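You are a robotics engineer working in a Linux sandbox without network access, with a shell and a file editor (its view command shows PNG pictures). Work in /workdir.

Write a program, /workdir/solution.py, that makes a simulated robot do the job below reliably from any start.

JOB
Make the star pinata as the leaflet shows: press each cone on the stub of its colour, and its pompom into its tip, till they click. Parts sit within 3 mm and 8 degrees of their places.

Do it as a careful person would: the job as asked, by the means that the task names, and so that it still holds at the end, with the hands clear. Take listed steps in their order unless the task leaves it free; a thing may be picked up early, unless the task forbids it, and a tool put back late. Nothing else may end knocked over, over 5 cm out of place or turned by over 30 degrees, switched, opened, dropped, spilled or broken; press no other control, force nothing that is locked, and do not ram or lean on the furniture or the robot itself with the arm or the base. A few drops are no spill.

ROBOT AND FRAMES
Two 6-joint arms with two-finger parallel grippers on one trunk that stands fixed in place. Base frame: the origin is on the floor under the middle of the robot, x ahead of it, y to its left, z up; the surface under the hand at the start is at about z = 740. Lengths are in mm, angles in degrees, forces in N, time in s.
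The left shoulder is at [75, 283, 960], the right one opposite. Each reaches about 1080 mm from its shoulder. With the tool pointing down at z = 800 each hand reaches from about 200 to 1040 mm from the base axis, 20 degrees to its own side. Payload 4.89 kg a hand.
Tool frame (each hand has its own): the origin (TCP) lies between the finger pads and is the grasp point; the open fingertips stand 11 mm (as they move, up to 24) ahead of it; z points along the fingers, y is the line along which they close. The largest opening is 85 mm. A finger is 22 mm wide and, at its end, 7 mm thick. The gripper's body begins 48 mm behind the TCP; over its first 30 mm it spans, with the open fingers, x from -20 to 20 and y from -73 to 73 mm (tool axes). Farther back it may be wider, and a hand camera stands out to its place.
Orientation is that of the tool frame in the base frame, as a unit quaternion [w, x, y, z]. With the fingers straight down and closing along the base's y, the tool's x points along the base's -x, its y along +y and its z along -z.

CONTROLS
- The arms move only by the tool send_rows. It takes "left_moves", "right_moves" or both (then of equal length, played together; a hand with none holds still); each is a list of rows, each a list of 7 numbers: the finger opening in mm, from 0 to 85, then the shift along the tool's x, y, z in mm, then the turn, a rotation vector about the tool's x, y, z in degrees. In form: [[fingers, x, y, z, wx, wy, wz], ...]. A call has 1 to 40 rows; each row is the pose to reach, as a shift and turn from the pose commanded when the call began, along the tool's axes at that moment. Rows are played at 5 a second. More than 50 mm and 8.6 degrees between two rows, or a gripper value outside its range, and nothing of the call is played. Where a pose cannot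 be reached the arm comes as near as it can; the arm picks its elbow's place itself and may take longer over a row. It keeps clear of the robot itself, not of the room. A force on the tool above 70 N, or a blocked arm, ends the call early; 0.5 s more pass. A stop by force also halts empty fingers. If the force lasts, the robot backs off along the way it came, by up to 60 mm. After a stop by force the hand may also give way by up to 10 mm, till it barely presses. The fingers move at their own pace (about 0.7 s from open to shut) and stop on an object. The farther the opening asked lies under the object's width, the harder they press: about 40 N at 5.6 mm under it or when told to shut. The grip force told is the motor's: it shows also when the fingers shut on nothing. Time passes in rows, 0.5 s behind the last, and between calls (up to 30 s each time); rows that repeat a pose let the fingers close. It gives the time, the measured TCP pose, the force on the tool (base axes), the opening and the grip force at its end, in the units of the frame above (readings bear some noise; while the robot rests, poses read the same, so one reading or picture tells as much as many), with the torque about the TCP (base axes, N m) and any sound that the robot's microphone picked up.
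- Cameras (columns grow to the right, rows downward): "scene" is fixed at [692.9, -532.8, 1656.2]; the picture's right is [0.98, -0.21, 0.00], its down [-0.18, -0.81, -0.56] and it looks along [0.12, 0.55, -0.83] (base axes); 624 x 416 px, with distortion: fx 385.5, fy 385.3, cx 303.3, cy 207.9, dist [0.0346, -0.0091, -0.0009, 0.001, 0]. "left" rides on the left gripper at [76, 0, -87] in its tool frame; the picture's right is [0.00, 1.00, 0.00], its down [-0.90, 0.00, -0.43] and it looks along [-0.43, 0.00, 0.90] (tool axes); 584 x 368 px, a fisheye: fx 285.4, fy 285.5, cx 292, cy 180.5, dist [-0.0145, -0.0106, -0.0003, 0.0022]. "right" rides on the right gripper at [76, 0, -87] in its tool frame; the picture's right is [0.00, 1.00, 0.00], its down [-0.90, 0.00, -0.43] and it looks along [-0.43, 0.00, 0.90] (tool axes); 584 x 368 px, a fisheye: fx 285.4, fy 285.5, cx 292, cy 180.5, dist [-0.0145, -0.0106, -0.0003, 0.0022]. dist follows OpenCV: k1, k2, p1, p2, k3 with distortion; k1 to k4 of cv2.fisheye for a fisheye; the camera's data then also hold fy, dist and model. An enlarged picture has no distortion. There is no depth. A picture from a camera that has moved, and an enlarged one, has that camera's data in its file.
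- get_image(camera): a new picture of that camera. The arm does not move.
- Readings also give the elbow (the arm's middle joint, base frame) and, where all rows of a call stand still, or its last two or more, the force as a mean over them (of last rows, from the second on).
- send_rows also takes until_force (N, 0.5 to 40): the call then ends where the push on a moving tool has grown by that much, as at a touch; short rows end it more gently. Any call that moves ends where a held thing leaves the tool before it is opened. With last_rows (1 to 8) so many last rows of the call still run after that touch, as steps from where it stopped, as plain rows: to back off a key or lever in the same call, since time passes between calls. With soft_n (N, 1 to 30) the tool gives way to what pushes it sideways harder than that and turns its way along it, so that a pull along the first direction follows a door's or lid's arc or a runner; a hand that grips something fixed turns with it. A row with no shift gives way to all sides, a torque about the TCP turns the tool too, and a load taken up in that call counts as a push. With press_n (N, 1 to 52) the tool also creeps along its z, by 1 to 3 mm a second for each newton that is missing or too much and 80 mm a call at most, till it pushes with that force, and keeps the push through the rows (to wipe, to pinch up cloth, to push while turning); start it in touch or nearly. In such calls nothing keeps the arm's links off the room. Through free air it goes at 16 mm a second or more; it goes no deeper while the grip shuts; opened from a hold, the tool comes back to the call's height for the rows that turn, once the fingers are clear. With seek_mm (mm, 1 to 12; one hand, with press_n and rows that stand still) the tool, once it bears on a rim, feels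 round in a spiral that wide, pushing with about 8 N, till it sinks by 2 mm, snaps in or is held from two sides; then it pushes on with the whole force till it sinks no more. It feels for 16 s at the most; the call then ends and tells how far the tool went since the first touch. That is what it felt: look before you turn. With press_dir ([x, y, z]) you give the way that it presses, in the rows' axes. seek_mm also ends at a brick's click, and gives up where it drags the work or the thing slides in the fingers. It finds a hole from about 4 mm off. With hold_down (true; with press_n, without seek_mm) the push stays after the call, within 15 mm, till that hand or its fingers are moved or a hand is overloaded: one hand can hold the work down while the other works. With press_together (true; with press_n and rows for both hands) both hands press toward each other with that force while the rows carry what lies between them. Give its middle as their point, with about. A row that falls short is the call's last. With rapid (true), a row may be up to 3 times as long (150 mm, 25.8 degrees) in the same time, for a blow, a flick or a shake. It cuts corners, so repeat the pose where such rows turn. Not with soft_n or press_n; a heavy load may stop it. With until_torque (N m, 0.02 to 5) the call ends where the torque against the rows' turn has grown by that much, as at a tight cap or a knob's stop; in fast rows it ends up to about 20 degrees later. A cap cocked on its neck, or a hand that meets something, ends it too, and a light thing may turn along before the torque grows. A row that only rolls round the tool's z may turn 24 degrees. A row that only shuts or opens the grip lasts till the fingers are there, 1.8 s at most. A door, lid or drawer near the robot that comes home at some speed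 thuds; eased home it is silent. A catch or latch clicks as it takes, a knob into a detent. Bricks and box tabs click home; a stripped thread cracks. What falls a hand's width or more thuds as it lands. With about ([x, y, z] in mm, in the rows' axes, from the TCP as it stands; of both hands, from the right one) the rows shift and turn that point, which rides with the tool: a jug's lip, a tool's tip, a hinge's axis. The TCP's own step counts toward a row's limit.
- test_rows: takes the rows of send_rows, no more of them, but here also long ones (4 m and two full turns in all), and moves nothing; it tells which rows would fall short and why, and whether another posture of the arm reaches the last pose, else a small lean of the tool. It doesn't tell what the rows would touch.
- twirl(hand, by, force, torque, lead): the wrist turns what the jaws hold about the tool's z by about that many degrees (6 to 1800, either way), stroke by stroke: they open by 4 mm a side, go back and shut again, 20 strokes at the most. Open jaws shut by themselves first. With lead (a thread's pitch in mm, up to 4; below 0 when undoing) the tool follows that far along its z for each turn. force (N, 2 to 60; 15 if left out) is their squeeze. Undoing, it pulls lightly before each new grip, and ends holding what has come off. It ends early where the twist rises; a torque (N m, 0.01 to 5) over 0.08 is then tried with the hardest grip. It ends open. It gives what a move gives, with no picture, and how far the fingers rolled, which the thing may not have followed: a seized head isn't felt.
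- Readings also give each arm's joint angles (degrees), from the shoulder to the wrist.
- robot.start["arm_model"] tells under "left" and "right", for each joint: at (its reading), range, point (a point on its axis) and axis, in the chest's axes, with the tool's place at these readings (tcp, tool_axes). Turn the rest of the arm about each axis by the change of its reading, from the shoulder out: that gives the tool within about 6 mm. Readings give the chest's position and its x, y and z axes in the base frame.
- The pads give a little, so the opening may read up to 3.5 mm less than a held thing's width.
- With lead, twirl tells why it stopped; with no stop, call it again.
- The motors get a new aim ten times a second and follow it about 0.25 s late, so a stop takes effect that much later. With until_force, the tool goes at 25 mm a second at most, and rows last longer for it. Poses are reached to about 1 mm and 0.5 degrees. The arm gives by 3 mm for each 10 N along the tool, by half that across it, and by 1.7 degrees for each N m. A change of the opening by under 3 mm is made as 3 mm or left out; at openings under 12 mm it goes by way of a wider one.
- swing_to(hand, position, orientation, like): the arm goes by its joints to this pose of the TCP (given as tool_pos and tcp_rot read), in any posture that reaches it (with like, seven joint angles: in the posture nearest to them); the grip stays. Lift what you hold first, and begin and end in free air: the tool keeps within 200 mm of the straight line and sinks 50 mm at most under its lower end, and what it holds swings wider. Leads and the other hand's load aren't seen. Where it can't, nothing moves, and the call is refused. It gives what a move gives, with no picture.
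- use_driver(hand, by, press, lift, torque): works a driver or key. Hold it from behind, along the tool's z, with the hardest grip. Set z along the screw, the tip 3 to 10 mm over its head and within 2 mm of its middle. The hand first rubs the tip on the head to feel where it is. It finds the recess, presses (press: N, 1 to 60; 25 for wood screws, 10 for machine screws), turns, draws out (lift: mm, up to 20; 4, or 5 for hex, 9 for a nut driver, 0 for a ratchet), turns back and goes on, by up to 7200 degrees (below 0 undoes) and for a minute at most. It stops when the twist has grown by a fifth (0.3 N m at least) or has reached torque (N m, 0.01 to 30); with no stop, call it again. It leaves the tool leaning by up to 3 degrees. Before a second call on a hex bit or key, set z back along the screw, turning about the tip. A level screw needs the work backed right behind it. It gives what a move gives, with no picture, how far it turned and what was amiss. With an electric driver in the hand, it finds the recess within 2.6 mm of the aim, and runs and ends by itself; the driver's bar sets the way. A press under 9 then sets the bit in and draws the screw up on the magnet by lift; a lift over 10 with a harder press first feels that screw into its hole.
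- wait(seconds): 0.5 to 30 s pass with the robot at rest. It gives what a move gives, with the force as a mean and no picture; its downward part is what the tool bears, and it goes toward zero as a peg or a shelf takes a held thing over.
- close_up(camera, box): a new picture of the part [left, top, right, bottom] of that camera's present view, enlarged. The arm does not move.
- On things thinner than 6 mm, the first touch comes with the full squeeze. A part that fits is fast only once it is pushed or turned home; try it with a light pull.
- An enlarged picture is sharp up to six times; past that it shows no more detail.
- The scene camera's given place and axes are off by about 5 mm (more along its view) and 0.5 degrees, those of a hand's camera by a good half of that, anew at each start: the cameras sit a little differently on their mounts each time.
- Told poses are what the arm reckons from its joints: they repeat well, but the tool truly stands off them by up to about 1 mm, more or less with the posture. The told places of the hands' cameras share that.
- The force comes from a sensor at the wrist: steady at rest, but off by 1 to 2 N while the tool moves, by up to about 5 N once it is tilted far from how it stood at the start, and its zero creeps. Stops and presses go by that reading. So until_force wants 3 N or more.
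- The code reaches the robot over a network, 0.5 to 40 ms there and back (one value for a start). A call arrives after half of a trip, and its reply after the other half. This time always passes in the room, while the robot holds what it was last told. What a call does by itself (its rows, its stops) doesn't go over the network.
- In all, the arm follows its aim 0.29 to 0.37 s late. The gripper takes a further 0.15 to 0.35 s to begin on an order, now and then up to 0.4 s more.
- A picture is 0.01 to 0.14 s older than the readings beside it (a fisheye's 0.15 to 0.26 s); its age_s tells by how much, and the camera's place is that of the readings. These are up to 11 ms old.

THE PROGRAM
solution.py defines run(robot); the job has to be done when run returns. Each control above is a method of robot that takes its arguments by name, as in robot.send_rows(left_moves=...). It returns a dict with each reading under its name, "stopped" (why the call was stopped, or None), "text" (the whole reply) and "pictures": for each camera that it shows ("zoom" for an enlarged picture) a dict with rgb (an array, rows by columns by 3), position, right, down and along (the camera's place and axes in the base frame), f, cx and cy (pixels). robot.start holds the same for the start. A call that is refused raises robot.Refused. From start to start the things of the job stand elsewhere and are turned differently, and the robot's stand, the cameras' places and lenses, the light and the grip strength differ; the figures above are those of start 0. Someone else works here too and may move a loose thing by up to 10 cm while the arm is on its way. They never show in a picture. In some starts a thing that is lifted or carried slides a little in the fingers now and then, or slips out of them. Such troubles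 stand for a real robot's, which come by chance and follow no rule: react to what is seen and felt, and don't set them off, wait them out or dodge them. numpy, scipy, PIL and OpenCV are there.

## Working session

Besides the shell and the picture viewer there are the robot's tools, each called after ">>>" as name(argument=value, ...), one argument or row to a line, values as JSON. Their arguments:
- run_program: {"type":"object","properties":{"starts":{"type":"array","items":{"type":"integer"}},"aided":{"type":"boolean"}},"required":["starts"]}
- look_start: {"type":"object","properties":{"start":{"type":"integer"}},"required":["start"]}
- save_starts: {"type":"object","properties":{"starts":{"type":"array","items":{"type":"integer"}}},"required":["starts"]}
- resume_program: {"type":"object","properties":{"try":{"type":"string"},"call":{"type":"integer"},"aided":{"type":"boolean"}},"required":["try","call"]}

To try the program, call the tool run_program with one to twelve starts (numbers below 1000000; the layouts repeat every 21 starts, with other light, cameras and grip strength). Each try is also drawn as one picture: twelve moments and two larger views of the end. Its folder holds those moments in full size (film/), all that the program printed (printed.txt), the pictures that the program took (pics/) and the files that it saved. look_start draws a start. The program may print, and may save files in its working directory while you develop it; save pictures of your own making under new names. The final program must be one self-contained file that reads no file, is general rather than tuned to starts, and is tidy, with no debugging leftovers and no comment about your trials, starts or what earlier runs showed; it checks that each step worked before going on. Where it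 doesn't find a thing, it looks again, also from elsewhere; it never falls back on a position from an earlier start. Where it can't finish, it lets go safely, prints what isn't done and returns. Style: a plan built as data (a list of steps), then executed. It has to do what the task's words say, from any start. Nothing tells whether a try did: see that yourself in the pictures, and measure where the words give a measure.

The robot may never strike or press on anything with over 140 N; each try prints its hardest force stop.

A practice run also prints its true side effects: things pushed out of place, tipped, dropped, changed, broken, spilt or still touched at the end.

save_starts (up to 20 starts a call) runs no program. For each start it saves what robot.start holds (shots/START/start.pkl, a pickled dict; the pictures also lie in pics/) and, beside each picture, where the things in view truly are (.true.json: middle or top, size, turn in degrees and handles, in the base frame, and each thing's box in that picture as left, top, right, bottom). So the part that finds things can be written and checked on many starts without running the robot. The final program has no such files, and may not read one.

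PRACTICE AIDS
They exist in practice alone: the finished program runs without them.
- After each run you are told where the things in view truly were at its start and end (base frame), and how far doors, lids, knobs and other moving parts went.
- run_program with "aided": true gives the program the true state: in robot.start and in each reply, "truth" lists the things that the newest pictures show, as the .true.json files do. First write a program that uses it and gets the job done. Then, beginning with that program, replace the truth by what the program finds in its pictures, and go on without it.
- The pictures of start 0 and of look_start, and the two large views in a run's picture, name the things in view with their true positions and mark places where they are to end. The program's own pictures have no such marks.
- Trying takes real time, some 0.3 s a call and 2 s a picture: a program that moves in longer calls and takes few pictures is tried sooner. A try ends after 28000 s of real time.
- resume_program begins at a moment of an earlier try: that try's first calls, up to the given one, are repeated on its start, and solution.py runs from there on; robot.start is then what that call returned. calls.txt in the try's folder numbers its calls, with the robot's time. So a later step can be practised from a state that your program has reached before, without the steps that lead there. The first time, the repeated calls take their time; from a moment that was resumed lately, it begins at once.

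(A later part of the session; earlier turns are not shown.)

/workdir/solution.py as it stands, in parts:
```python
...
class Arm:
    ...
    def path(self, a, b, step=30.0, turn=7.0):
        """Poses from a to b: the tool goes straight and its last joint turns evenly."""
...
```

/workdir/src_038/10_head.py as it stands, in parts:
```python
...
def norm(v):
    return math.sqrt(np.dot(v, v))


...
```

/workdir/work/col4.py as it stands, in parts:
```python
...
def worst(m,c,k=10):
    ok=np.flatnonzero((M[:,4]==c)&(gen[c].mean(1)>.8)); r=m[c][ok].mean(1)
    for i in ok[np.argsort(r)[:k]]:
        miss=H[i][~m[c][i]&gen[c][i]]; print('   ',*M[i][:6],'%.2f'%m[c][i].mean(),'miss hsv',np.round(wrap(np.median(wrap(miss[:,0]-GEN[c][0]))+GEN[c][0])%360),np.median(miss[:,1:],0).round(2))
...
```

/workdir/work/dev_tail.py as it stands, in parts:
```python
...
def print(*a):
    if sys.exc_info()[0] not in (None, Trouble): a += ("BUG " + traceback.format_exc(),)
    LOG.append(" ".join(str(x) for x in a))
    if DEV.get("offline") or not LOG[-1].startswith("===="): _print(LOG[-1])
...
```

>>> run_program(
  starts=[58,41,63,64,66,67,69,70,71,72,73,79],
  aided=false,
)

```text
start 58: the program ran to its end; ended at 1188 s after 589 calls; force stops 0; side effects: none; picture: runs/038_start58/film.png
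truly, at the start (base frame, mm): papered pinata pot middle [782.0, 101.0, 812.0], turned -2.0 degrees; yellow cone middle [747.0, 217.0, 762.0], turned 32.0 degrees; red cone middle [985.0, 418.0, 756.0], turned 5.0 degrees; blue cone middle [724.0, 350.0, 795.0], turned -90.0 degrees; orange cone middle [725.0, 293.0, 765.0], turned 92.0 degrees; green cone middle [789.0, 322.0, 765.0], turned -159.0 degrees; pink cone middle [715.0, 431.0, 765.0], turned -113.0 degrees; purple cone middle [876.0, 274.0, 795.0], turned -90.0 degrees; yellow pompom middle [735.0, -260.0, 768.0], turned -90.0 degrees; red pompom middle [683.0, -283.0, 755.0], turned -151.0 degrees; blue pompom middle [668.0, -230.0, 750.0], turned 168.0 degrees; orange pompom middle [915.0, -257.0, 749.0], turned 102.0 degrees; green pompom middle [704.0, -364.0, 749.0], turned 166.0 degrees; pink pompom middle [766.0, -390.0, 749.0], turned -165.0 degrees; purple pompom middle [840.0, -393.0, 750.0], turned -168.0 degrees; pompom board middle [800.0, -260.0, 751.0], turned -90.0 degrees
truly, at the end (base frame, mm): papered pinata pot middle [749.0, 9.0, 812.0], turned 75.0 degrees; yellow cone middle [749.0, 9.0, 934.0], turned -101.0 degrees; red cone middle [774.0, 100.0, 874.0], turned 58.0 degrees; blue cone middle [683.0, 75.0, 874.0], turned 66.0 degrees; orange cone middle [658.0, -16.0, 874.0], turned -70.0 degrees; green cone middle [725.0, -83.0, 874.0], turned -9.0 degrees; pink cone middle [816.0, -58.0, 874.0], turned 51.0 degrees; purple cone middle [840.0, 33.0, 874.0], turned -55.0 degrees; yellow pompom middle [749.0, 9.0, 987.0], turned 50.0 degrees; red pompom middle [786.0, 146.0, 897.0], turned -155.0 degrees; blue pompom middle [649.0, 109.0, 897.0], turned -40.0 degrees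; orange pompom middle [612.0, -28.0, 897.0], turned -66.0 degrees; green pompom middle [713.0, -129.0, 897.0], turned 97.0 degrees; pink pompom middle [850.0, -92.0, 897.0], turned 165.0 degrees; purple pompom middle [886.0, 45.0, 897.0], turned -170.0 degrees
The star pinata is finished.

start 41: the program ran to its end; ended at 1169 s after 575 calls; force stops 0; side effects: none; picture: runs/038_start41/film.png
truly, at the start (base frame, mm): papered pinata pot middle [811.0, -7.0, 812.0], turned 0.0 degrees; yellow cone middle [822.0, 251.0, 765.0], turned 156.0 degrees; red cone middle [936.0, 527.0, 756.0], turned 13.0 degrees; blue cone middle [680.0, 356.0, 763.0], turned 104.0 degrees; orange cone middle [892.0, 405.0, 765.0], turned -90.0 degrees; green cone middle [808.0, 339.0, 765.0], turned -78.0 degrees; pink cone middle [761.0, 453.0, 765.0], turned 110.0 degrees; purple cone middle [746.0, 257.0, 765.0], turned 2.0 degrees; yellow pompom middle [669.0, -314.0, 750.0], turned -122.0 degrees; red pompom middle [727.0, -377.0, 749.0], turned -38.0 degrees; blue pompom middle [865.0, -195.0, 768.0], turned -90.0 degrees; orange pompom middle [735.0, -195.0, 768.0], turned -90.0 degrees; green pompom middle [796.0, -376.0, 750.0], turned 144.0 degrees; pink pompom middle [800.0, -325.0, 768.0], turned -90.0 degrees; purple pompom middle [683.0, -238.0, 750.0], turned 83.0 degrees; cone board middle [800.0, 343.0, 744.0], turned -89.0 degrees
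truly, at the end (base frame, mm): papered pinata pot middle [752.0, 64.0, 812.0], turned 79.0 degrees; yellow cone middle [752.0, 64.0, 934.0], turned -99.0 degrees; red cone middle [770.0, 157.0, 874.0], turned -166.0 degrees; blue cone middle [681.0, 125.0, 874.0], turned -130.0 degrees; orange cone middle [663.0, 33.0, 874.0], turned -67.0 degrees; green cone middle [735.0, -29.0, 874.0], turned -7.0 degrees; pink cone middle [824.0, 2.0, 874.0], turned 56.0 degrees; purple cone middle [841.0, 95.0, 874.0], turned 110.0 degrees; yellow pompom middle [752.0, 64.0, 987.0], turned -163.0 degrees; red pompom middle [778.0, 203.0, 897.0], turned 137.0 degrees; blue pompom middle [644.0, 156.0, 897.0], turned 86.0 degrees; orange pompom middle [618.0, 17.0, 897.0], turned 103.0 degrees; green pompom middle [726.0, -76.0, 897.0], turned 149.0 degrees; pink pompom middle [860.0, -29.0, 897.0], turned -144.0 degrees; purple pompom middle [886.0, 111.0, 897.0], turned -129.0 degrees
The star pinata is finished.

start 63: the program ran to its end; ended at 1183 s after 580 calls; force stops 0; side effects: none; picture: runs/038_start63/film.png
truly, at the start (base frame, mm): papered pinata pot middle [779.0, 22.0, 812.0], turned -39.0 degrees; yellow cone middle [700.0, 303.0, 767.0], turned -158.0 degrees; red cone middle [880.0, 481.0, 795.0], turned -92.0 degrees; blue cone middle [721.0, 384.0, 765.0], turned 13.0 degrees; orange cone middle [809.0, 313.0, 765.0], turned -113.0 degrees; green cone middle [692.0, 510.0, 765.0], turned 97.0 degrees; pink cone middle [787.0, 380.0, 765.0], turned 2.0 degrees; purple cone middle [870.0, 407.0, 765.0], turned -115.0 degrees; yellow pompom middle [735.0, -210.0, 768.0], turned -90.0 degrees; red pompom middle [800.0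, -145.0, 768.0], turned -90.0 degrees; blue pompom middle [865.0, -145.0, 768.0], turned -90.0 degrees; orange pompom middle [683.0, -166.0, 749.0], turned 69.0 degrees; green pompom middle [758.0, -338.0, 750.0], turned -19.0 degrees; pink pompom middle [670.0, -310.0, 750.0], turned -125.0 degrees; purple pompom middle [911.0, -279.0, 749.0], turned 60.0 degrees; cone board middle [802.0, 407.0, 744.0], turned -92.0 degrees
truly, at the end (base frame, mm): papered pinata pot middle [739.0, 87.0, 812.0], turned 79.0 degrees; yellow cone middle [739.0, 87.0, 934.0], turned -167.0 degrees; red cone middle [756.0, 180.0, 874.0], turned -6.0 degrees; blue cone middle [668.0, 149.0, 874.0], turned -126.0 degrees; orange cone middle [650.0, 56.0, 874.0], turned -65.0 degrees; green cone middle [722.0, -5.0, 874.0], turned -1.0 degrees; pink cone middle [811.0, 26.0, 874.0], turned 52.0 degrees; purple cone middle [828.0, 119.0, 874.0], turned 115.0 degrees; yellow pompom middle [739.0, 87.0, 987.0], turned 45.0 degrees; red pompom middle [765.0, 227.0, 897.0], turned 24.0 degrees; blue pompom middle [631.0, 180.0, 897.0], turned 32.0 degrees; orange pompom middle [605.0, 40.0, 897.0], turned 90.0 degrees; green pompom middle [713.0, -52.0, 897.0], turned 66.0 degrees; pink pompom middle [847.0, -5.0, 897.0], turned 132.0 degrees; purple pompom middle [873.0, 135.0, 897.0], turned -167.0 degrees
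The star pinata is finished.

start 64: the program ran to its end; ended at 1214 s after 576 calls; force stops 0; side effects: none; picture: runs/038_start64/film.png
truly, at the start (base frame, mm): papered pinata pot middle [791.0, 21.0, 812.0], turned 119.0 degrees; yellow cone middle [640.0, 310.0, 756.0], turned -51.0 degrees; red cone middle [885.0, 482.0, 762.0], turned 175.0 degrees; blue cone middle [784.0, 354.0, 765.0], turned 176.0 degrees; orange cone middle [770.0, 262.0, 765.0], turned 121.0 degrees; green cone middle [709.0, 382.0, 765.0], turned 14.0 degrees; pink cone middle [836.0, 347.0, 765.0], turned -21.0 degrees; purple cone middle [890.0, 277.0, 765.0], turned 3.0 degrees; yellow pompom middle [735.0, -260.0, 768.0], turned -90.0 degrees; red pompom middle [889.0, -400.0, 750.0], turned -36.0 degrees; blue pompom middle [865.0, -195.0, 768.0], turned -90.0 degrees; orange pompom middle [735.0, -195.0, 768.0], turned -90.0 degrees; green pompom middle [735.0, -400.0, 750.0], turned -38.0 degrees; pink pompom middle [638.0, -199.0, 749.0], turned -93.0 degrees; purple pompom middle [677.0, -314.0, 750.0], turned 89.0 degrees; cone board middle [800.0, 350.0, 744.0], turned -90.0 degrees
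truly, at the end (base frame, mm): papered pinata pot middle [746.0, 63.0, 812.0], turned 79.0 degrees; yellow cone middle [746.0, 63.0, 934.0], turned 90.0 degrees; red cone middle [764.0, 156.0, 874.0], turned 174.0 degrees; blue cone middle [674.0, 125.0, 874.0], turned -126.0 degrees; orange cone middle [656.0, 33.0, 874.0], turned -70.0 degrees; green cone middle [727.0, -29.0, 874.0], turned -8.0 degrees; pink cone middle [817.0, 1.0, 874.0], turned 54.0 degrees; purple cone middle [835.0, 94.0, 874.0], turned 114.0 degrees; yellow pompom middle [746.0, 63.0, 987.0], turned 56.0 degrees; red pompom middle [773.0, 202.0, 897.0], turned -108.0 degrees; blue pompom middle [638.0, 156.0, 897.0], turned 85.0 degrees; orange pompom middle [611.0, 17.0, 897.0], turned 103.0 degrees; green pompom middle [718.0, -76.0, 897.0], turned 85.0 degrees; pink pompom middle [853.0, -30.0, 897.0], turned 124.0 degrees; purple pompom middle [880.0, 109.0, 897.0], turned 169.0 degrees
The star pinata is finished.

start 66: the program ran to its end; ended at 1185 s after 579 calls; force stops 0; side effects: none; picture: runs/038_start66/film.png
truly, at the start (base frame, mm): papered pinata pot middle [859.0, 84.0, 812.0], turned -40.0 degrees; yellow cone middle [754.0, 229.0, 763.0], turned -22.0 degrees; red cone middle [917.0, 472.0, 762.0], turned -119.0 degrees; blue cone middle [774.0, 350.0, 795.0], turned -90.0 degrees; orange cone middle [850.0, 274.0, 795.0], turned -90.0 degrees; green cone middle [722.0, 426.0, 763.0], turned -91.0 degrees; pink cone middle [806.0, 427.0, 765.0], turned -26.0 degrees; purple cone middle [913.0, 304.0, 765.0], turned -64.0 degrees; yellow pompom middle [725.0, -219.0, 750.0], turned -139.0 degrees; red pompom middle [850.0,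 -195.0, 768.0], turned -90.0 degrees; blue pompom middle [915.0, -195.0, 768.0], turned -90.0 degrees; orange pompom middle [858.0, -388.0, 750.0], turned -145.0 degrees; green pompom middle [727.0, -347.0, 750.0], turned -112.0 degrees; pink pompom middle [924.0, -376.0, 749.0], turned -1.0 degrees; purple pompom middle [803.0, -378.0, 749.0], turned 50.0 degrees; pompom board middle [850.0, -260.0, 751.0], turned -90.0 degrees
truly, at the end (base frame, mm): papered pinata pot middle [747.0, 54.0, 812.0], turned 79.0 degrees; yellow cone middle [747.0, 54.0, 934.0], turned -114.0 degrees; red cone middle [764.0, 146.0, 874.0], turned 173.0 degrees; blue cone middle [675.0, 115.0, 874.0], turned 64.0 degrees; orange cone middle [658.0, 22.0, 874.0], turned 136.0 degrees; green cone middle [730.0, -39.0, 874.0], turned -8.0 degrees; pink cone middle [819.0, -7.0, 874.0], turned 53.0 degrees; purple cone middle [836.0, 85.0, 874.0], turned 111.0 degrees; yellow pompom middle [747.0, 54.0, 987.0], turned -138.0 degrees; red pompom middle [773.0, 193.0, 897.0], turned 133.0 degrees; blue pompom middle [639.0, 146.0, 897.0], turned 43.0 degrees; orange pompom middle [613.0, 6.0, 897.0], turned -21.0 degrees; green pompom middle [721.0, -86.0, 897.0], turned 105.0 degrees; pink pompom middle [855.0, -38.0, 897.0], turned 49.0 degrees; purple pompom middle [881.0, 101.0, 897.0], turned -173.0 degrees
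The star pinata is finished.

start 67: the program ran to its end; ended at 1213 s after 587 calls; force stops 0; side effects: none; picture: runs/038_start67/film.png
truly, at the start (base frame, mm): papered pinata pot middle [769.0, 32.0, 812.0], turned -35.0 degrees; yellow cone middle [650.0, 283.0, 756.0], turned -32.0 degrees; red cone middle [924.0, 501.0, 756.0], turned -142.0 degrees; blue cone middle [772.0, 365.0, 765.0], turned -157.0 degrees; orange cone middle [876.0, 338.0, 765.0], turned 174.0 degrees; green cone middle [642.0, 364.0, 758.0], turned -158.0 degrees; pink cone middle [811.0, 254.0, 765.0], turned 16.0 degrees; purple cone middle [889.0, 412.0, 765.0], turned -116.0 degrees; yellow pompom middle [735.0, -260.0, 768.0], turned -90.0 degrees; red pompom middle [675.0, -232.0, 750.0], turned 123.0 degrees; blue pompom middle [865.0, -195.0, 768.0], turned -90.0 degrees; orange pompom middle [735.0, -195.0, 768.0], turned -90.0 degrees; green pompom middle [892.0, -375.0, 750.0], turned 153.0 degrees; pink pompom middle [702.0, -385.0, 749.0], turned -153.0 degrees; purple pompom middle [807.0, -373.0, 750.0], turned 154.0 degrees; pompom board middle [800.0, -260.0, 751.0], turned -90.0 degrees
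truly, at the end (base frame, mm): papered pinata pot middle [744.0, 58.0, 812.0], turned 80.0 degrees; yellow cone middle [744.0, 58.0, 934.0], turned -97.0 degrees; red cone middle [761.0, 151.0, 874.0], turned 64.0 degrees; blue cone middle [672.0, 119.0, 874.0], turned -122.0 degrees; orange cone middle [655.0, 26.0, 874.0], turned -66.0 degrees; green cone middle [727.0, -35.0, 874.0], turned 155.0 degrees; pink cone middle [816.0, -3.0, 874.0], turned 45.0 degrees; purple cone middle [832.0, 90.0, 874.0], turned 117.0 degrees; yellow pompom middle [744.0, 58.0, 987.0], turned 45.0 degrees; red pompom middle [769.0, 198.0, 897.0], turned -89.0 degrees; blue pompom middle [635.0, 150.0, 897.0], turned 88.0 degrees; orange pompom middle [610.0, 10.0, 897.0], turned 103.0 degrees; green pompom middle [718.0, -81.0, 897.0], turned 70.0 degrees; pink pompom middle [852.0, -34.0, 897.0], turned 99.0 degrees; purple pompom middle [877.0, 106.0, 897.0], turned 168.0 degrees
The star pinata is finished.

start 69: the program ran to its end; ended at 1276 s after 620 calls; force stops 0; side effects: none; picture: runs/038_start69/film.png
truly, at the start (base frame, mm): papered pinata pot middle [804.0, -2.0, 812.0], turned -66.0 degrees; yellow cone middle [710.0, 130.0, 763.0], turned -24.0 degrees; red cone middle [883.0, 295.0, 765.0], turned -56.0 degrees; blue cone middle [801.0, 255.0, 765.0], turned -105.0 degrees; orange cone middle [806.0, 153.0, 765.0], turned -119.0 degrees; green cone middle [673.0, 325.0, 762.0], turned -37.0 degrees; pink cone middle [764.0, 357.0, 765.0], turned -108.0 degrees; purple cone middle [868.0, 214.0, 765.0], turned -14.0 degrees; yellow pompom middle [849.0, -497.0, 750.0], turned -142.0 degrees; red pompom middle [798.0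, -480.0, 750.0], turned -14.0 degrees; blue pompom middle [865.0, -295.0, 768.0], turned -90.0 degrees; orange pompom middle [735.0, -295.0, 768.0], turned -90.0 degrees; green pompom middle [735.0, -474.0, 755.0], turned -71.0 degrees; pink pompom middle [683.0, -411.0, 750.0], turned -122.0 degrees; purple pompom middle [913.0, -334.0, 749.0], turned 39.0 degrees; cone board middle [800.0, 250.0, 744.0], turned -90.0 degrees
truly, at the end (base frame, mm): papered pinata pot middle [749.0, -34.0, 812.0], turned 79.0 degrees; yellow cone middle [749.0, -34.0, 934.0], turned -97.0 degrees; red cone middle [767.0, 59.0, 874.0], turned 161.0 degrees; blue cone middle [678.0, 28.0, 874.0], turned -127.0 degrees; orange cone middle [660.0, -64.0, 874.0], turned -67.0 degrees; green cone middle [731.0, -126.0, 874.0], turned -12.0 degrees; pink cone middle [820.0, -95.0, 874.0], turned 47.0 degrees; purple cone middle [838.0, -3.0, 874.0], turned 111.0 degrees; yellow pompom middle [749.0, -34.0, 987.0], turned -99.0 degrees; red pompom middle [776.0, 106.0, 897.0], turned -130.0 degrees; blue pompom middle [642.0, 59.0, 897.0], turned 63.0 degrees; orange pompom middle [615.0, -80.0, 897.0], turned 103.0 degrees; green pompom middle [722.0, -173.0, 897.0], turned 72.0 degrees; pink pompom middle [856.0, -126.0, 897.0], turned 178.0 degrees; purple pompom middle [883.0, 13.0, 897.0], turned 148.0 degrees
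The star pinata is finished.

start 70: the program ran to its end; ended at 1260 s after 619 calls; force stops 0; side effects: none; picture: runs/038_start70/film.png
truly, at the start (base frame, mm): papered pinata pot middle [851.0, 112.0, 812.0], turned 164.0 degrees; yellow cone middle [726.0, 367.0, 795.0], turned -88.0 degrees; red cone middle [842.0, 436.0, 765.0], turned 37.0 degrees; blue cone middle [813.0, 524.0, 765.0], turned 149.0 degrees; orange cone middle [802.0, 370.0, 795.0], turned -88.0 degrees; green cone middle [681.0, 448.0, 763.0], turned 88.0 degrees; pink cone middle [891.0, 518.0, 765.0], turned 91.0 degrees; purple cone middle [883.0, 360.0, 765.0], turned 167.0 degrees; yellow pompom middle [676.0, -166.0, 750.0], turned 115.0 degrees; red pompom middle [800.0, -95.0, 768.0], turned -90.0 degrees; blue pompom middle [865.0, -95.0, 768.0], turned -90.0 degrees; orange pompom middle [878.0, -290.0, 750.0], turned -178.0 degrees; green pompom middle [735.0, -225.0, 768.0], turned -90.0 degrees; pink pompom middle [810.0, -282.0, 750.0], turned 109.0 degrees; purple pompom middle [712.0, -298.0, 749.0], turned -50.0 degrees; pompom board middle [800.0, -160.0, 751.0], turned -90.0 degrees
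truly, at the end (base frame, mm): papered pinata pot middle [707.0, 126.0, 812.0], turned 77.0 degrees; yellow cone middle [707.0, 126.0, 934.0], turned 113.0 degrees; red cone middle [728.0, 218.0, 874.0], turned 170.0 degrees; blue cone middle [638.0, 191.0, 874.0], turned -122.0 degrees; orange cone middle [616.0, 99.0, 874.0], turned 134.0 degrees; green cone middle [685.0, 34.0, 874.0], turned -8.0 degrees; pink cone middle [775.0, 61.0, 874.0], turned 44.0 degrees; purple cone middle [797.0, 153.0, 874.0], turned 112.0 degrees; yellow pompom middle [707.0, 126.0, 987.0], turned -142.0 degrees; red pompom middle [739.0, 264.0, 897.0], turned 144.0 degrees; blue pompom middle [603.0, 223.0, 897.0], turned 171.0 degrees; orange pompom middle [571.0, 85.0, 897.0], turned 19.0 degrees; green pompom middle [674.0, -12.0, 897.0], turned -70.0 degrees; pink pompom middle [810.0, 29.0, 897.0], turned 122.0 degrees; purple pompom middle [843.0, 167.0, 897.0], turned 174.0 degrees
fit cone yellow: the yellow cone slipped out of the fingers
fit pompom yellow: the yellow pompom lies badly in the fingers
The star pinata is finished.

start 71: the program ran to its end; ended at 1227 s after 590 calls; force stops 0; side effects: none; picture: runs/038_start71/film.png
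truly, at the start (base frame, mm): papered pinata pot middle [802.0, 116.0, 812.0], turned -170.0 degrees; yellow cone middle [830.0, 451.0, 765.0], turned -49.0 degrees; red cone middle [880.0, 530.0, 765.0], turned 35.0 degrees; blue cone middle [724.0, 450.0, 795.0], turned -90.0 degrees; orange cone middle [652.0, 290.0, 756.0], turned 177.0 degrees; green cone middle [689.0, 555.0, 765.0], turned -77.0 degrees; pink cone middle [760.0, 590.0, 763.0], turned 130.0 degrees; purple cone middle [876.0, 374.0, 795.0], turned -90.0 degrees; yellow pompom middle [865.0, -295.0, 750.0], turned -137.0 degrees; red pompom middle [800.0, -95.0, 768.0], turned -90.0 degrees; blue pompom middle [721.0, -270.0, 749.0], turned -166.0 degrees; orange pompom middle [735.0, -95.0, 768.0], turned -90.0 degrees; green pompom middle [682.0, -217.0, 750.0], turned -60.0 degrees; pink pompom middle [795.0, -288.0, 749.0], turned 113.0 degrees; purple pompom middle [676.0, -152.0, 750.0], turned 91.0 degrees; pompom board middle [800.0, -160.0, 751.0], turned -90.0 degrees
truly, at the end (base frame, mm): papered pinata pot middle [751.0, 78.0, 812.0], turned 80.0 degrees; yellow cone middle [751.0, 78.0, 934.0], turned -167.0 degrees; red cone middle [767.0, 171.0, 874.0], turned 171.0 degrees; blue cone middle [679.0, 139.0, 874.0], turned 60.0 degrees; orange cone middle [662.0, 46.0, 874.0], turned -65.0 degrees; green cone middle [734.0, -15.0, 874.0], turned 0.0 degrees; pink cone middle [822.0, 17.0, 874.0], turned 128.0 degrees; purple cone middle [839.0, 110.0, 874.0], turned -53.0 degrees; yellow pompom middle [751.0, 78.0, 987.0], turned -125.0 degrees; red pompom middle [776.0, 218.0, 897.0], turned -10.0 degrees; blue pompom middle [642.0, 170.0, 897.0], turned 1.0 degrees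; orange pompom middle [617.0, 30.0, 897.0], turned 87.0 degrees; green pompom middle [725.0, -62.0, 897.0], turned 43.0 degrees; pink pompom middle [859.0, -14.0, 897.0], turned 155.0 degrees; purple pompom middle [884.0, 126.0, 897.0], turned -151.0 degrees
The star pinata is finished.

start 72: the program ran to its end; ended at 1186 s after 582 calls; force stops 0; side effects: none; picture: runs/038_start72/film.png
truly, at the start (base frame, mm): papered pinata pot middle [761.0, -122.0, 812.0], turned -130.0 degrees; yellow cone middle [849.0, 248.0, 765.0], turned -89.0 degrees; red cone middle [782.0, 259.0, 765.0], turned 179.0 degrees; blue cone middle [700.0, 237.0, 764.0], turned -111.0 degrees; orange cone middle [765.0, 130.0, 764.0], turned -25.0 degrees; green cone middle [720.0, 373.0, 762.0], turned 166.0 degrees; pink cone middle [779.0, 358.0, 764.0], turned -14.0 degrees; purple cone middle [890.0, 348.0, 765.0], turned 105.0 degrees; yellow pompom middle [872.0, -485.0, 750.0], turned -30.0 degrees; red pompom middle [800.0, -295.0, 768.0], turned -90.0 degrees; blue pompom middle [865.0, -295.0, 768.0], turned -90.0 degrees; orange pompom middle [672.0, -467.0, 750.0], turned -147.0 degrees; green pompom middle [678.0, -327.0, 749.0], turned -119.0 degrees; pink pompom middle [800.0, -425.0, 768.0], turned -90.0 degrees; purple pompom middle [748.0, -486.0, 750.0], turned 16.0 degrees; pompom board middle [800.0, -360.0, 751.0], turned -90.0 degrees
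truly, at the end (base frame, mm): papered pinata pot middle [749.0, -44.0, 812.0], turned 80.0 degrees; yellow cone middle [749.0, -44.0, 934.0], turned -113.0 degrees; red cone middle [766.0, 48.0, 874.0], turned 175.0 degrees; blue cone middle [677.0, 16.0, 874.0], turned -131.0 degrees; orange cone middle [660.0, -76.0, 874.0], turned -71.0 degrees; green cone middle [732.0, -137.0, 874.0], turned 1.0 degrees; pink cone middle [821.0, -105.0, 874.0], turned 48.0 degrees; purple cone middle [838.0, -13.0, 874.0], turned 111.0 degrees; yellow pompom middle [749.0, -44.0, 987.0], turned -178.0 degrees; red pompom middle [774.0, 95.0, 897.0], turned 49.0 degrees; blue pompom middle [641.0, 47.0, 897.0], turned 33.0 degrees; orange pompom middle [615.0, -93.0, 897.0], turned 10.0 degrees; green pompom middle [724.0, -184.0, 897.0], turned 64.0 degrees; pink pompom middle [857.0, -136.0, 897.0], turned -144.0 degrees; purple pompom middle [883.0, 4.0, 897.0], turned -177.0 degrees
The star pinata is finished.

start 73: the program ran to its end; ended at 1288 s after 616 calls; force stops 0; side effects: none; picture: runs/038_start73/film.png
truly, at the start (base frame, mm): papered pinata pot middle [766.0, -54.0, 812.0], turned -9.0 degrees; yellow cone middle [708.0, 164.0, 761.0], turned 7.0 degrees; red cone middle [916.0, 362.0, 763.0], turned -135.0 degrees; blue cone middle [776.0, 299.0, 765.0], turned -49.0 degrees; orange cone middle [709.0, 398.0, 765.0], turned 67.0 degrees; green cone middle [890.0, 281.0, 765.0], turned 23.0 degrees; pink cone middle [804.0, 392.0, 765.0], turned 82.0 degrees; purple cone middle [876.0, 224.0, 795.0], turned -90.0 degrees; yellow pompom middle [668.0, -320.0, 749.0], turned 147.0 degrees; red pompom middle [800.0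, -245.0, 768.0], turned -90.0 degrees; blue pompom middle [755.0, -426.0, 755.0], turned -104.0 degrees; orange pompom middle [735.0, -245.0, 768.0], turned -90.0 degrees; green pompom middle [672.0, -274.0, 749.0], turned -158.0 degrees; pink pompom middle [694.0, -378.0, 750.0], turned 107.0 degrees; purple pompom middle [840.0, -420.0, 750.0], turned -5.0 degrees; pompom board middle [800.0, -310.0, 751.0], turned -90.0 degrees
truly, at the end (base frame, mm): papered pinata pot middle [750.0, 19.0, 812.0], turned 80.0 degrees; yellow cone middle [750.0, 19.0, 934.0], turned 42.0 degrees; red cone middle [767.0, 112.0, 874.0], turned 169.0 degrees; blue cone middle [679.0, 80.0, 874.0], turned -124.0 degrees; orange cone middle [662.0, -12.0, 874.0], turned 70.0 degrees; green cone middle [733.0, -73.0, 874.0], turned -16.0 degrees; pink cone middle [822.0, -42.0, 874.0], turned 54.0 degrees; purple cone middle [839.0, 51.0, 874.0], turned -47.0 degrees; yellow pompom middle [750.0, 19.0, 987.0], turned -85.0 degrees; red pompom middle [776.0, 159.0, 897.0], turned -27.0 degrees; blue pompom middle [642.0, 111.0, 897.0], turned -65.0 degrees; orange pompom middle [617.0, -28.0, 897.0], turned 103.0 degrees; green pompom middle [725.0, -120.0, 897.0], turned 57.0 degrees; pink pompom middle [859.0, -73.0, 897.0], turned -174.0 degrees; purple pompom middle [884.0, 67.0, 897.0], turned -163.0 degrees
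fit cone orange: the orange cone slipped out of the fingers
fit pompom yellow: the yellow pompom lies badly in the fingers
The star pinata is finished.

start 79: the program ran to its end; ended at 1171 s after 585 calls; force stops 0; side effects: none; picture: runs/038_start79/film.png
truly, at the start (base frame, mm): papered pinata pot middle [782.0, 101.0, 812.0], turned -2.0 degrees; yellow cone middle [747.0, 217.0, 762.0], turned 32.0 degrees; red cone middle [985.0, 418.0, 756.0], turned 5.0 degrees; blue cone middle [724.0, 350.0, 795.0], turned -90.0 degrees; orange cone middle [725.0, 293.0, 765.0], turned 92.0 degrees; green cone middle [789.0, 322.0, 765.0], turned -159.0 degrees; pink cone middle [715.0, 431.0, 765.0], turned -113.0 degrees; purple cone middle [876.0, 274.0, 795.0], turned -90.0 degrees; yellow pompom middle [735.0, -260.0, 768.0], turned -90.0 degrees; red pompom middle [683.0, -283.0, 755.0], turned -151.0 degrees; blue pompom middle [668.0, -230.0, 750.0], turned 168.0 degrees; orange pompom middle [915.0, -257.0, 749.0], turned 102.0 degrees; green pompom middle [704.0, -364.0, 749.0], turned 166.0 degrees; pink pompom middle [766.0, -390.0, 749.0], turned -165.0 degrees; purple pompom middle [840.0, -393.0, 750.0], turned -168.0 degrees; cone board middle [800.0, 350.0, 744.0], turned -90.0 degrees
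truly, at the end (base frame, mm): papered pinata pot middle [746.0, 10.0, 812.0], turned 78.0 degrees; yellow cone middle [746.0, 10.0, 934.0], turned -104.0 degrees; red cone middle [766.0, 102.0, 874.0], turned 60.0 degrees; blue cone middle [676.0, 73.0, 874.0], turned 62.0 degrees; orange cone middle [656.0, -19.0, 874.0], turned -67.0 degrees; green cone middle [726.0, -82.0, 874.0], turned -6.0 degrees; pink cone middle [816.0, -53.0, 874.0], turned 54.0 degrees; purple cone middle [836.0, 39.0, 874.0], turned -48.0 degrees; yellow pompom middle [746.0, 10.0, 987.0], turned 51.0 degrees; red pompom middle [776.0, 149.0, 897.0], turned -144.0 degrees; blue pompom middle [641.0, 105.0, 897.0], turned -27.0 degrees; orange pompom middle [611.0, -34.0, 897.0], turned -63.0 degrees; green pompom middle [716.0, -129.0, 897.0], turned 96.0 degrees; pink pompom middle [851.0, -85.0, 897.0], turned 151.0 degrees; purple pompom middle [881.0, 53.0, 897.0], turned -167.0 degrees
The star pinata is finished.
```

```bash
cd /workdir; ls runs/038_start70 | head; cat runs/038_start70/printed.txt | cut -c1-200 | tail -5; grep -l "truly, at the end" -r runs/038_start70 | head
```

```text
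calls.txt
film
film.png
pics
printed.txt
solution.py
fit cone yellow: the yellow cone slipped out of the fingers
fit pompom yellow: the yellow pompom lies badly in the fingers
The star pinata is finished.
```

View /workdir/runs/038_start70/film.png

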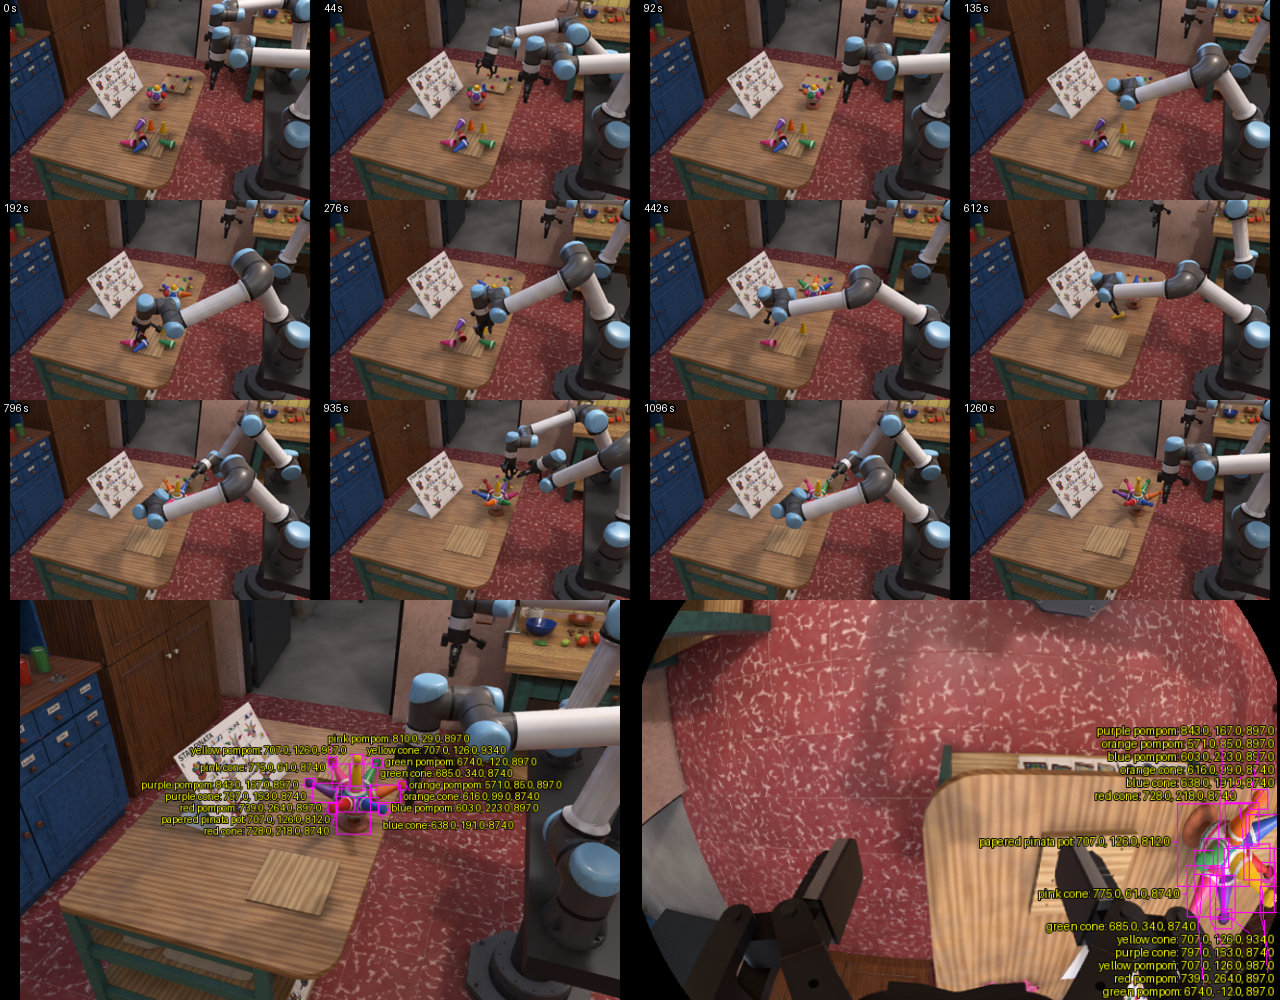

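```bash
cd /workdir && cat > work/endcheck.py <<'EOF'
import numpy as np,sys
# start, pot x y yaw, then x y of yellow red blue orange green pink purple cones, then of the pompoms
order=['yellow','red','blue','orange','green','pink','purple']; ring=["orange","blue","red","purple","pink","green"]
for l in sys.stdin:
    v=list(map(float,l.split())); pot=np.array(v[1:3]); P=np.array(v[4:]).reshape(2,7,2); worst=[]
    for k,r in enumerate((94.1,142.0)):
        e=[]
        for c,p in zip(order,P[k]):
            a=np.radians(v[3]+120-60*ring.index(c)) if c!='yellow' else 0
            e.append(np.linalg.norm(p-pot-(c!='yellow')*r*np.array([np.cos(a),np.sin(a)])))
        worst.append(max(e))
    print(int(v[0]),'worst cone %.1f mm, worst pompom %.1f mm'%tuple(worst))
EOF
python work/endcheck.py <<'EOF'
58 749 9 75 749 9 774 100 683 75 658 -16 725 -83 816 -58 840 33 749 9 786 146 649 109 612 -28 713 -129 850 -92 886 45
41 752 64 79 752 64 770 157 681 125 663 33 735 -29 824 2 841 95 752 64 778 203 644 156 618 17 726 -76 860 -29 886 111
63 739 87 79 739 87 756 180 668 149 650 56 722 -5 811 26 828 119 739 87 765 227 631 180 605 40 713 -52 847 -5 873 135
64 746 63 79 746 63 764 156 674 125 656 33 727 -29 817 1 835 94 746 63 773 202 638 156 611 17 718 -76 853 -30 880 109
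66 747 54 79 747 54 764 146 675 115 658 22 730 -39 819 -7 836 85 747 54 773 193 639 146 613 6 721 -86 855 -38 881 101
67 744 58 80 744 58 761 151 672 119 655 26 727 -35 816 -3 832 90 744 58 769 198 635 150 610 10 718 -81 852 -34 877 106
69 749 -34 79 749 -34 767 59 678 28 660 -64 731 -126 820 -95 838 -3 749 -34 776 106 642 59 615 -80 722 -173 856 -126 883 13
70 707 126 77 707 126 728 218 638 191 616 99 685 34 775 61 797 153 707 126 739 264 603 223 571 85 674 -12 810 29 843 167
71 751 78 80 751 78 767 171 679 139 662 46 734 -15 822 17 839 110 751 78 776 218 642 170 617 30 725 -62 859 -14 884 126
72 749 -44 80 749 -44 766 48 677 16 660 -76 732 -137 821 -105 838 -13 749 -44 774 95 641 47 615 -93 724 -184 857 -136 883 4
73 750 19 80 750 19 767 112 679 80 662 -12 733 -73 822 -42 839 51 750 19 776 159 642 111 617 -28 725 -120 859 -73 884 67
79 746 10 78 746 10 766 102 676 73 656 -19 726 -82 816 -53 836 39 746 10 776 149 641 105 611 -34 716 -129 851 -85 881 53
EOF
ls runs/038_start70/film; head -5 runs/038_start70/calls.txt | cut -c1-200; grep -n -i "thud\|heard" runs/038_start70/calls.txt | head -30 | cut -c1-200; cat work/tile.py | head -20
```

```text
58 worst cone 1.2 mm, worst pompom 1.1 mm
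41 worst cone 1.1 mm, worst pompom 1.4 mm
63 worst cone 1.4 mm, worst pompom 1.8 mm
64 worst cone 1.2 mm, worst pompom 1.0 mm
66 worst cone 1.4 mm, worst pompom 1.8 mm
67 worst cone 0.7 mm, worst pompom 1.6 mm
69 worst cone 0.7 mm, worst pompom 1.2 mm
70 worst cone 1.2 mm, worst pompom 1.1 mm
71 worst cone 1.2 mm, worst pompom 1.4 mm
72 worst cone 1.3 mm, worst pompom 1.1 mm
73 worst cone 1.3 mm, worst pompom 1.6 mm
79 worst cone 0.5 mm, worst pompom 0.9 mm
00_0s.png
01_44s.png
02_92s.png
03_135s.png
04_192s.png
05_276s.png
06_442s.png
07_612s.png
08_796s.png
09_935s.png
10_1096s.png
11_1260s.png
1 2.7 s send_rows
2 5.5 s send_rows
3 5.5 s close_up
4 8.4 s send_rows
5 8.4 s close_up
import sys,cv2,numpy as np
# tile.py out cols height files...
out,cols,h=sys.argv[1],int(sys.argv[2]),int(sys.argv[3])
ims=[cv2.imread(f) for f in sys.argv[4:]]
ims=[cv2.resize(i,(int(i.shape[1]*h/i.shape[0]),h),interpolation=cv2.INTER_CUBIC if h>i.shape[0] else cv2.INTER_AREA) for i in ims]
for i,f in zip(ims,sys.argv[4:]): cv2.putText(i,f.split('/')[-1][:-4],(4,14),0,0.45,(0,255,255),1)
w=max(i.shape[1] for i in ims)
ims=[cv2.copyMakeBorder(i,0,0,0,w-i.shape[1],0) for i in ims]
while len(ims)%cols: ims.append(np.zeros_like(ims[0]))
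cv2.imwrite(out,np.vstack([np.hstack(ims[i:i+cols]) for i in range(0,len(ims),cols)]))
```

```bash
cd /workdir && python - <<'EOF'
import cv2,glob,os,numpy as np
ims=[]
for s in [58,41,63,64,66,67,69,70,71,72,73,79]:
    f=sorted(glob.glob(f'runs/038_start{s}/pics/*_zoom.png'),key=lambda f:int(os.path.basename(f).split('_')[0]))[-1]
    im=cv2.resize(cv2.imread(f),(440,440),interpolation=cv2.INTER_AREA); cv2.putText(im,str(s),(6,26),0,0.9,(0,255,255),2); ims.append(im)
cv2.imwrite('work/end038.png',np.vstack([np.hstack(ims[i:i+4]) for i in (0,4,8)]))
EOF
```

```text
(no output)
```

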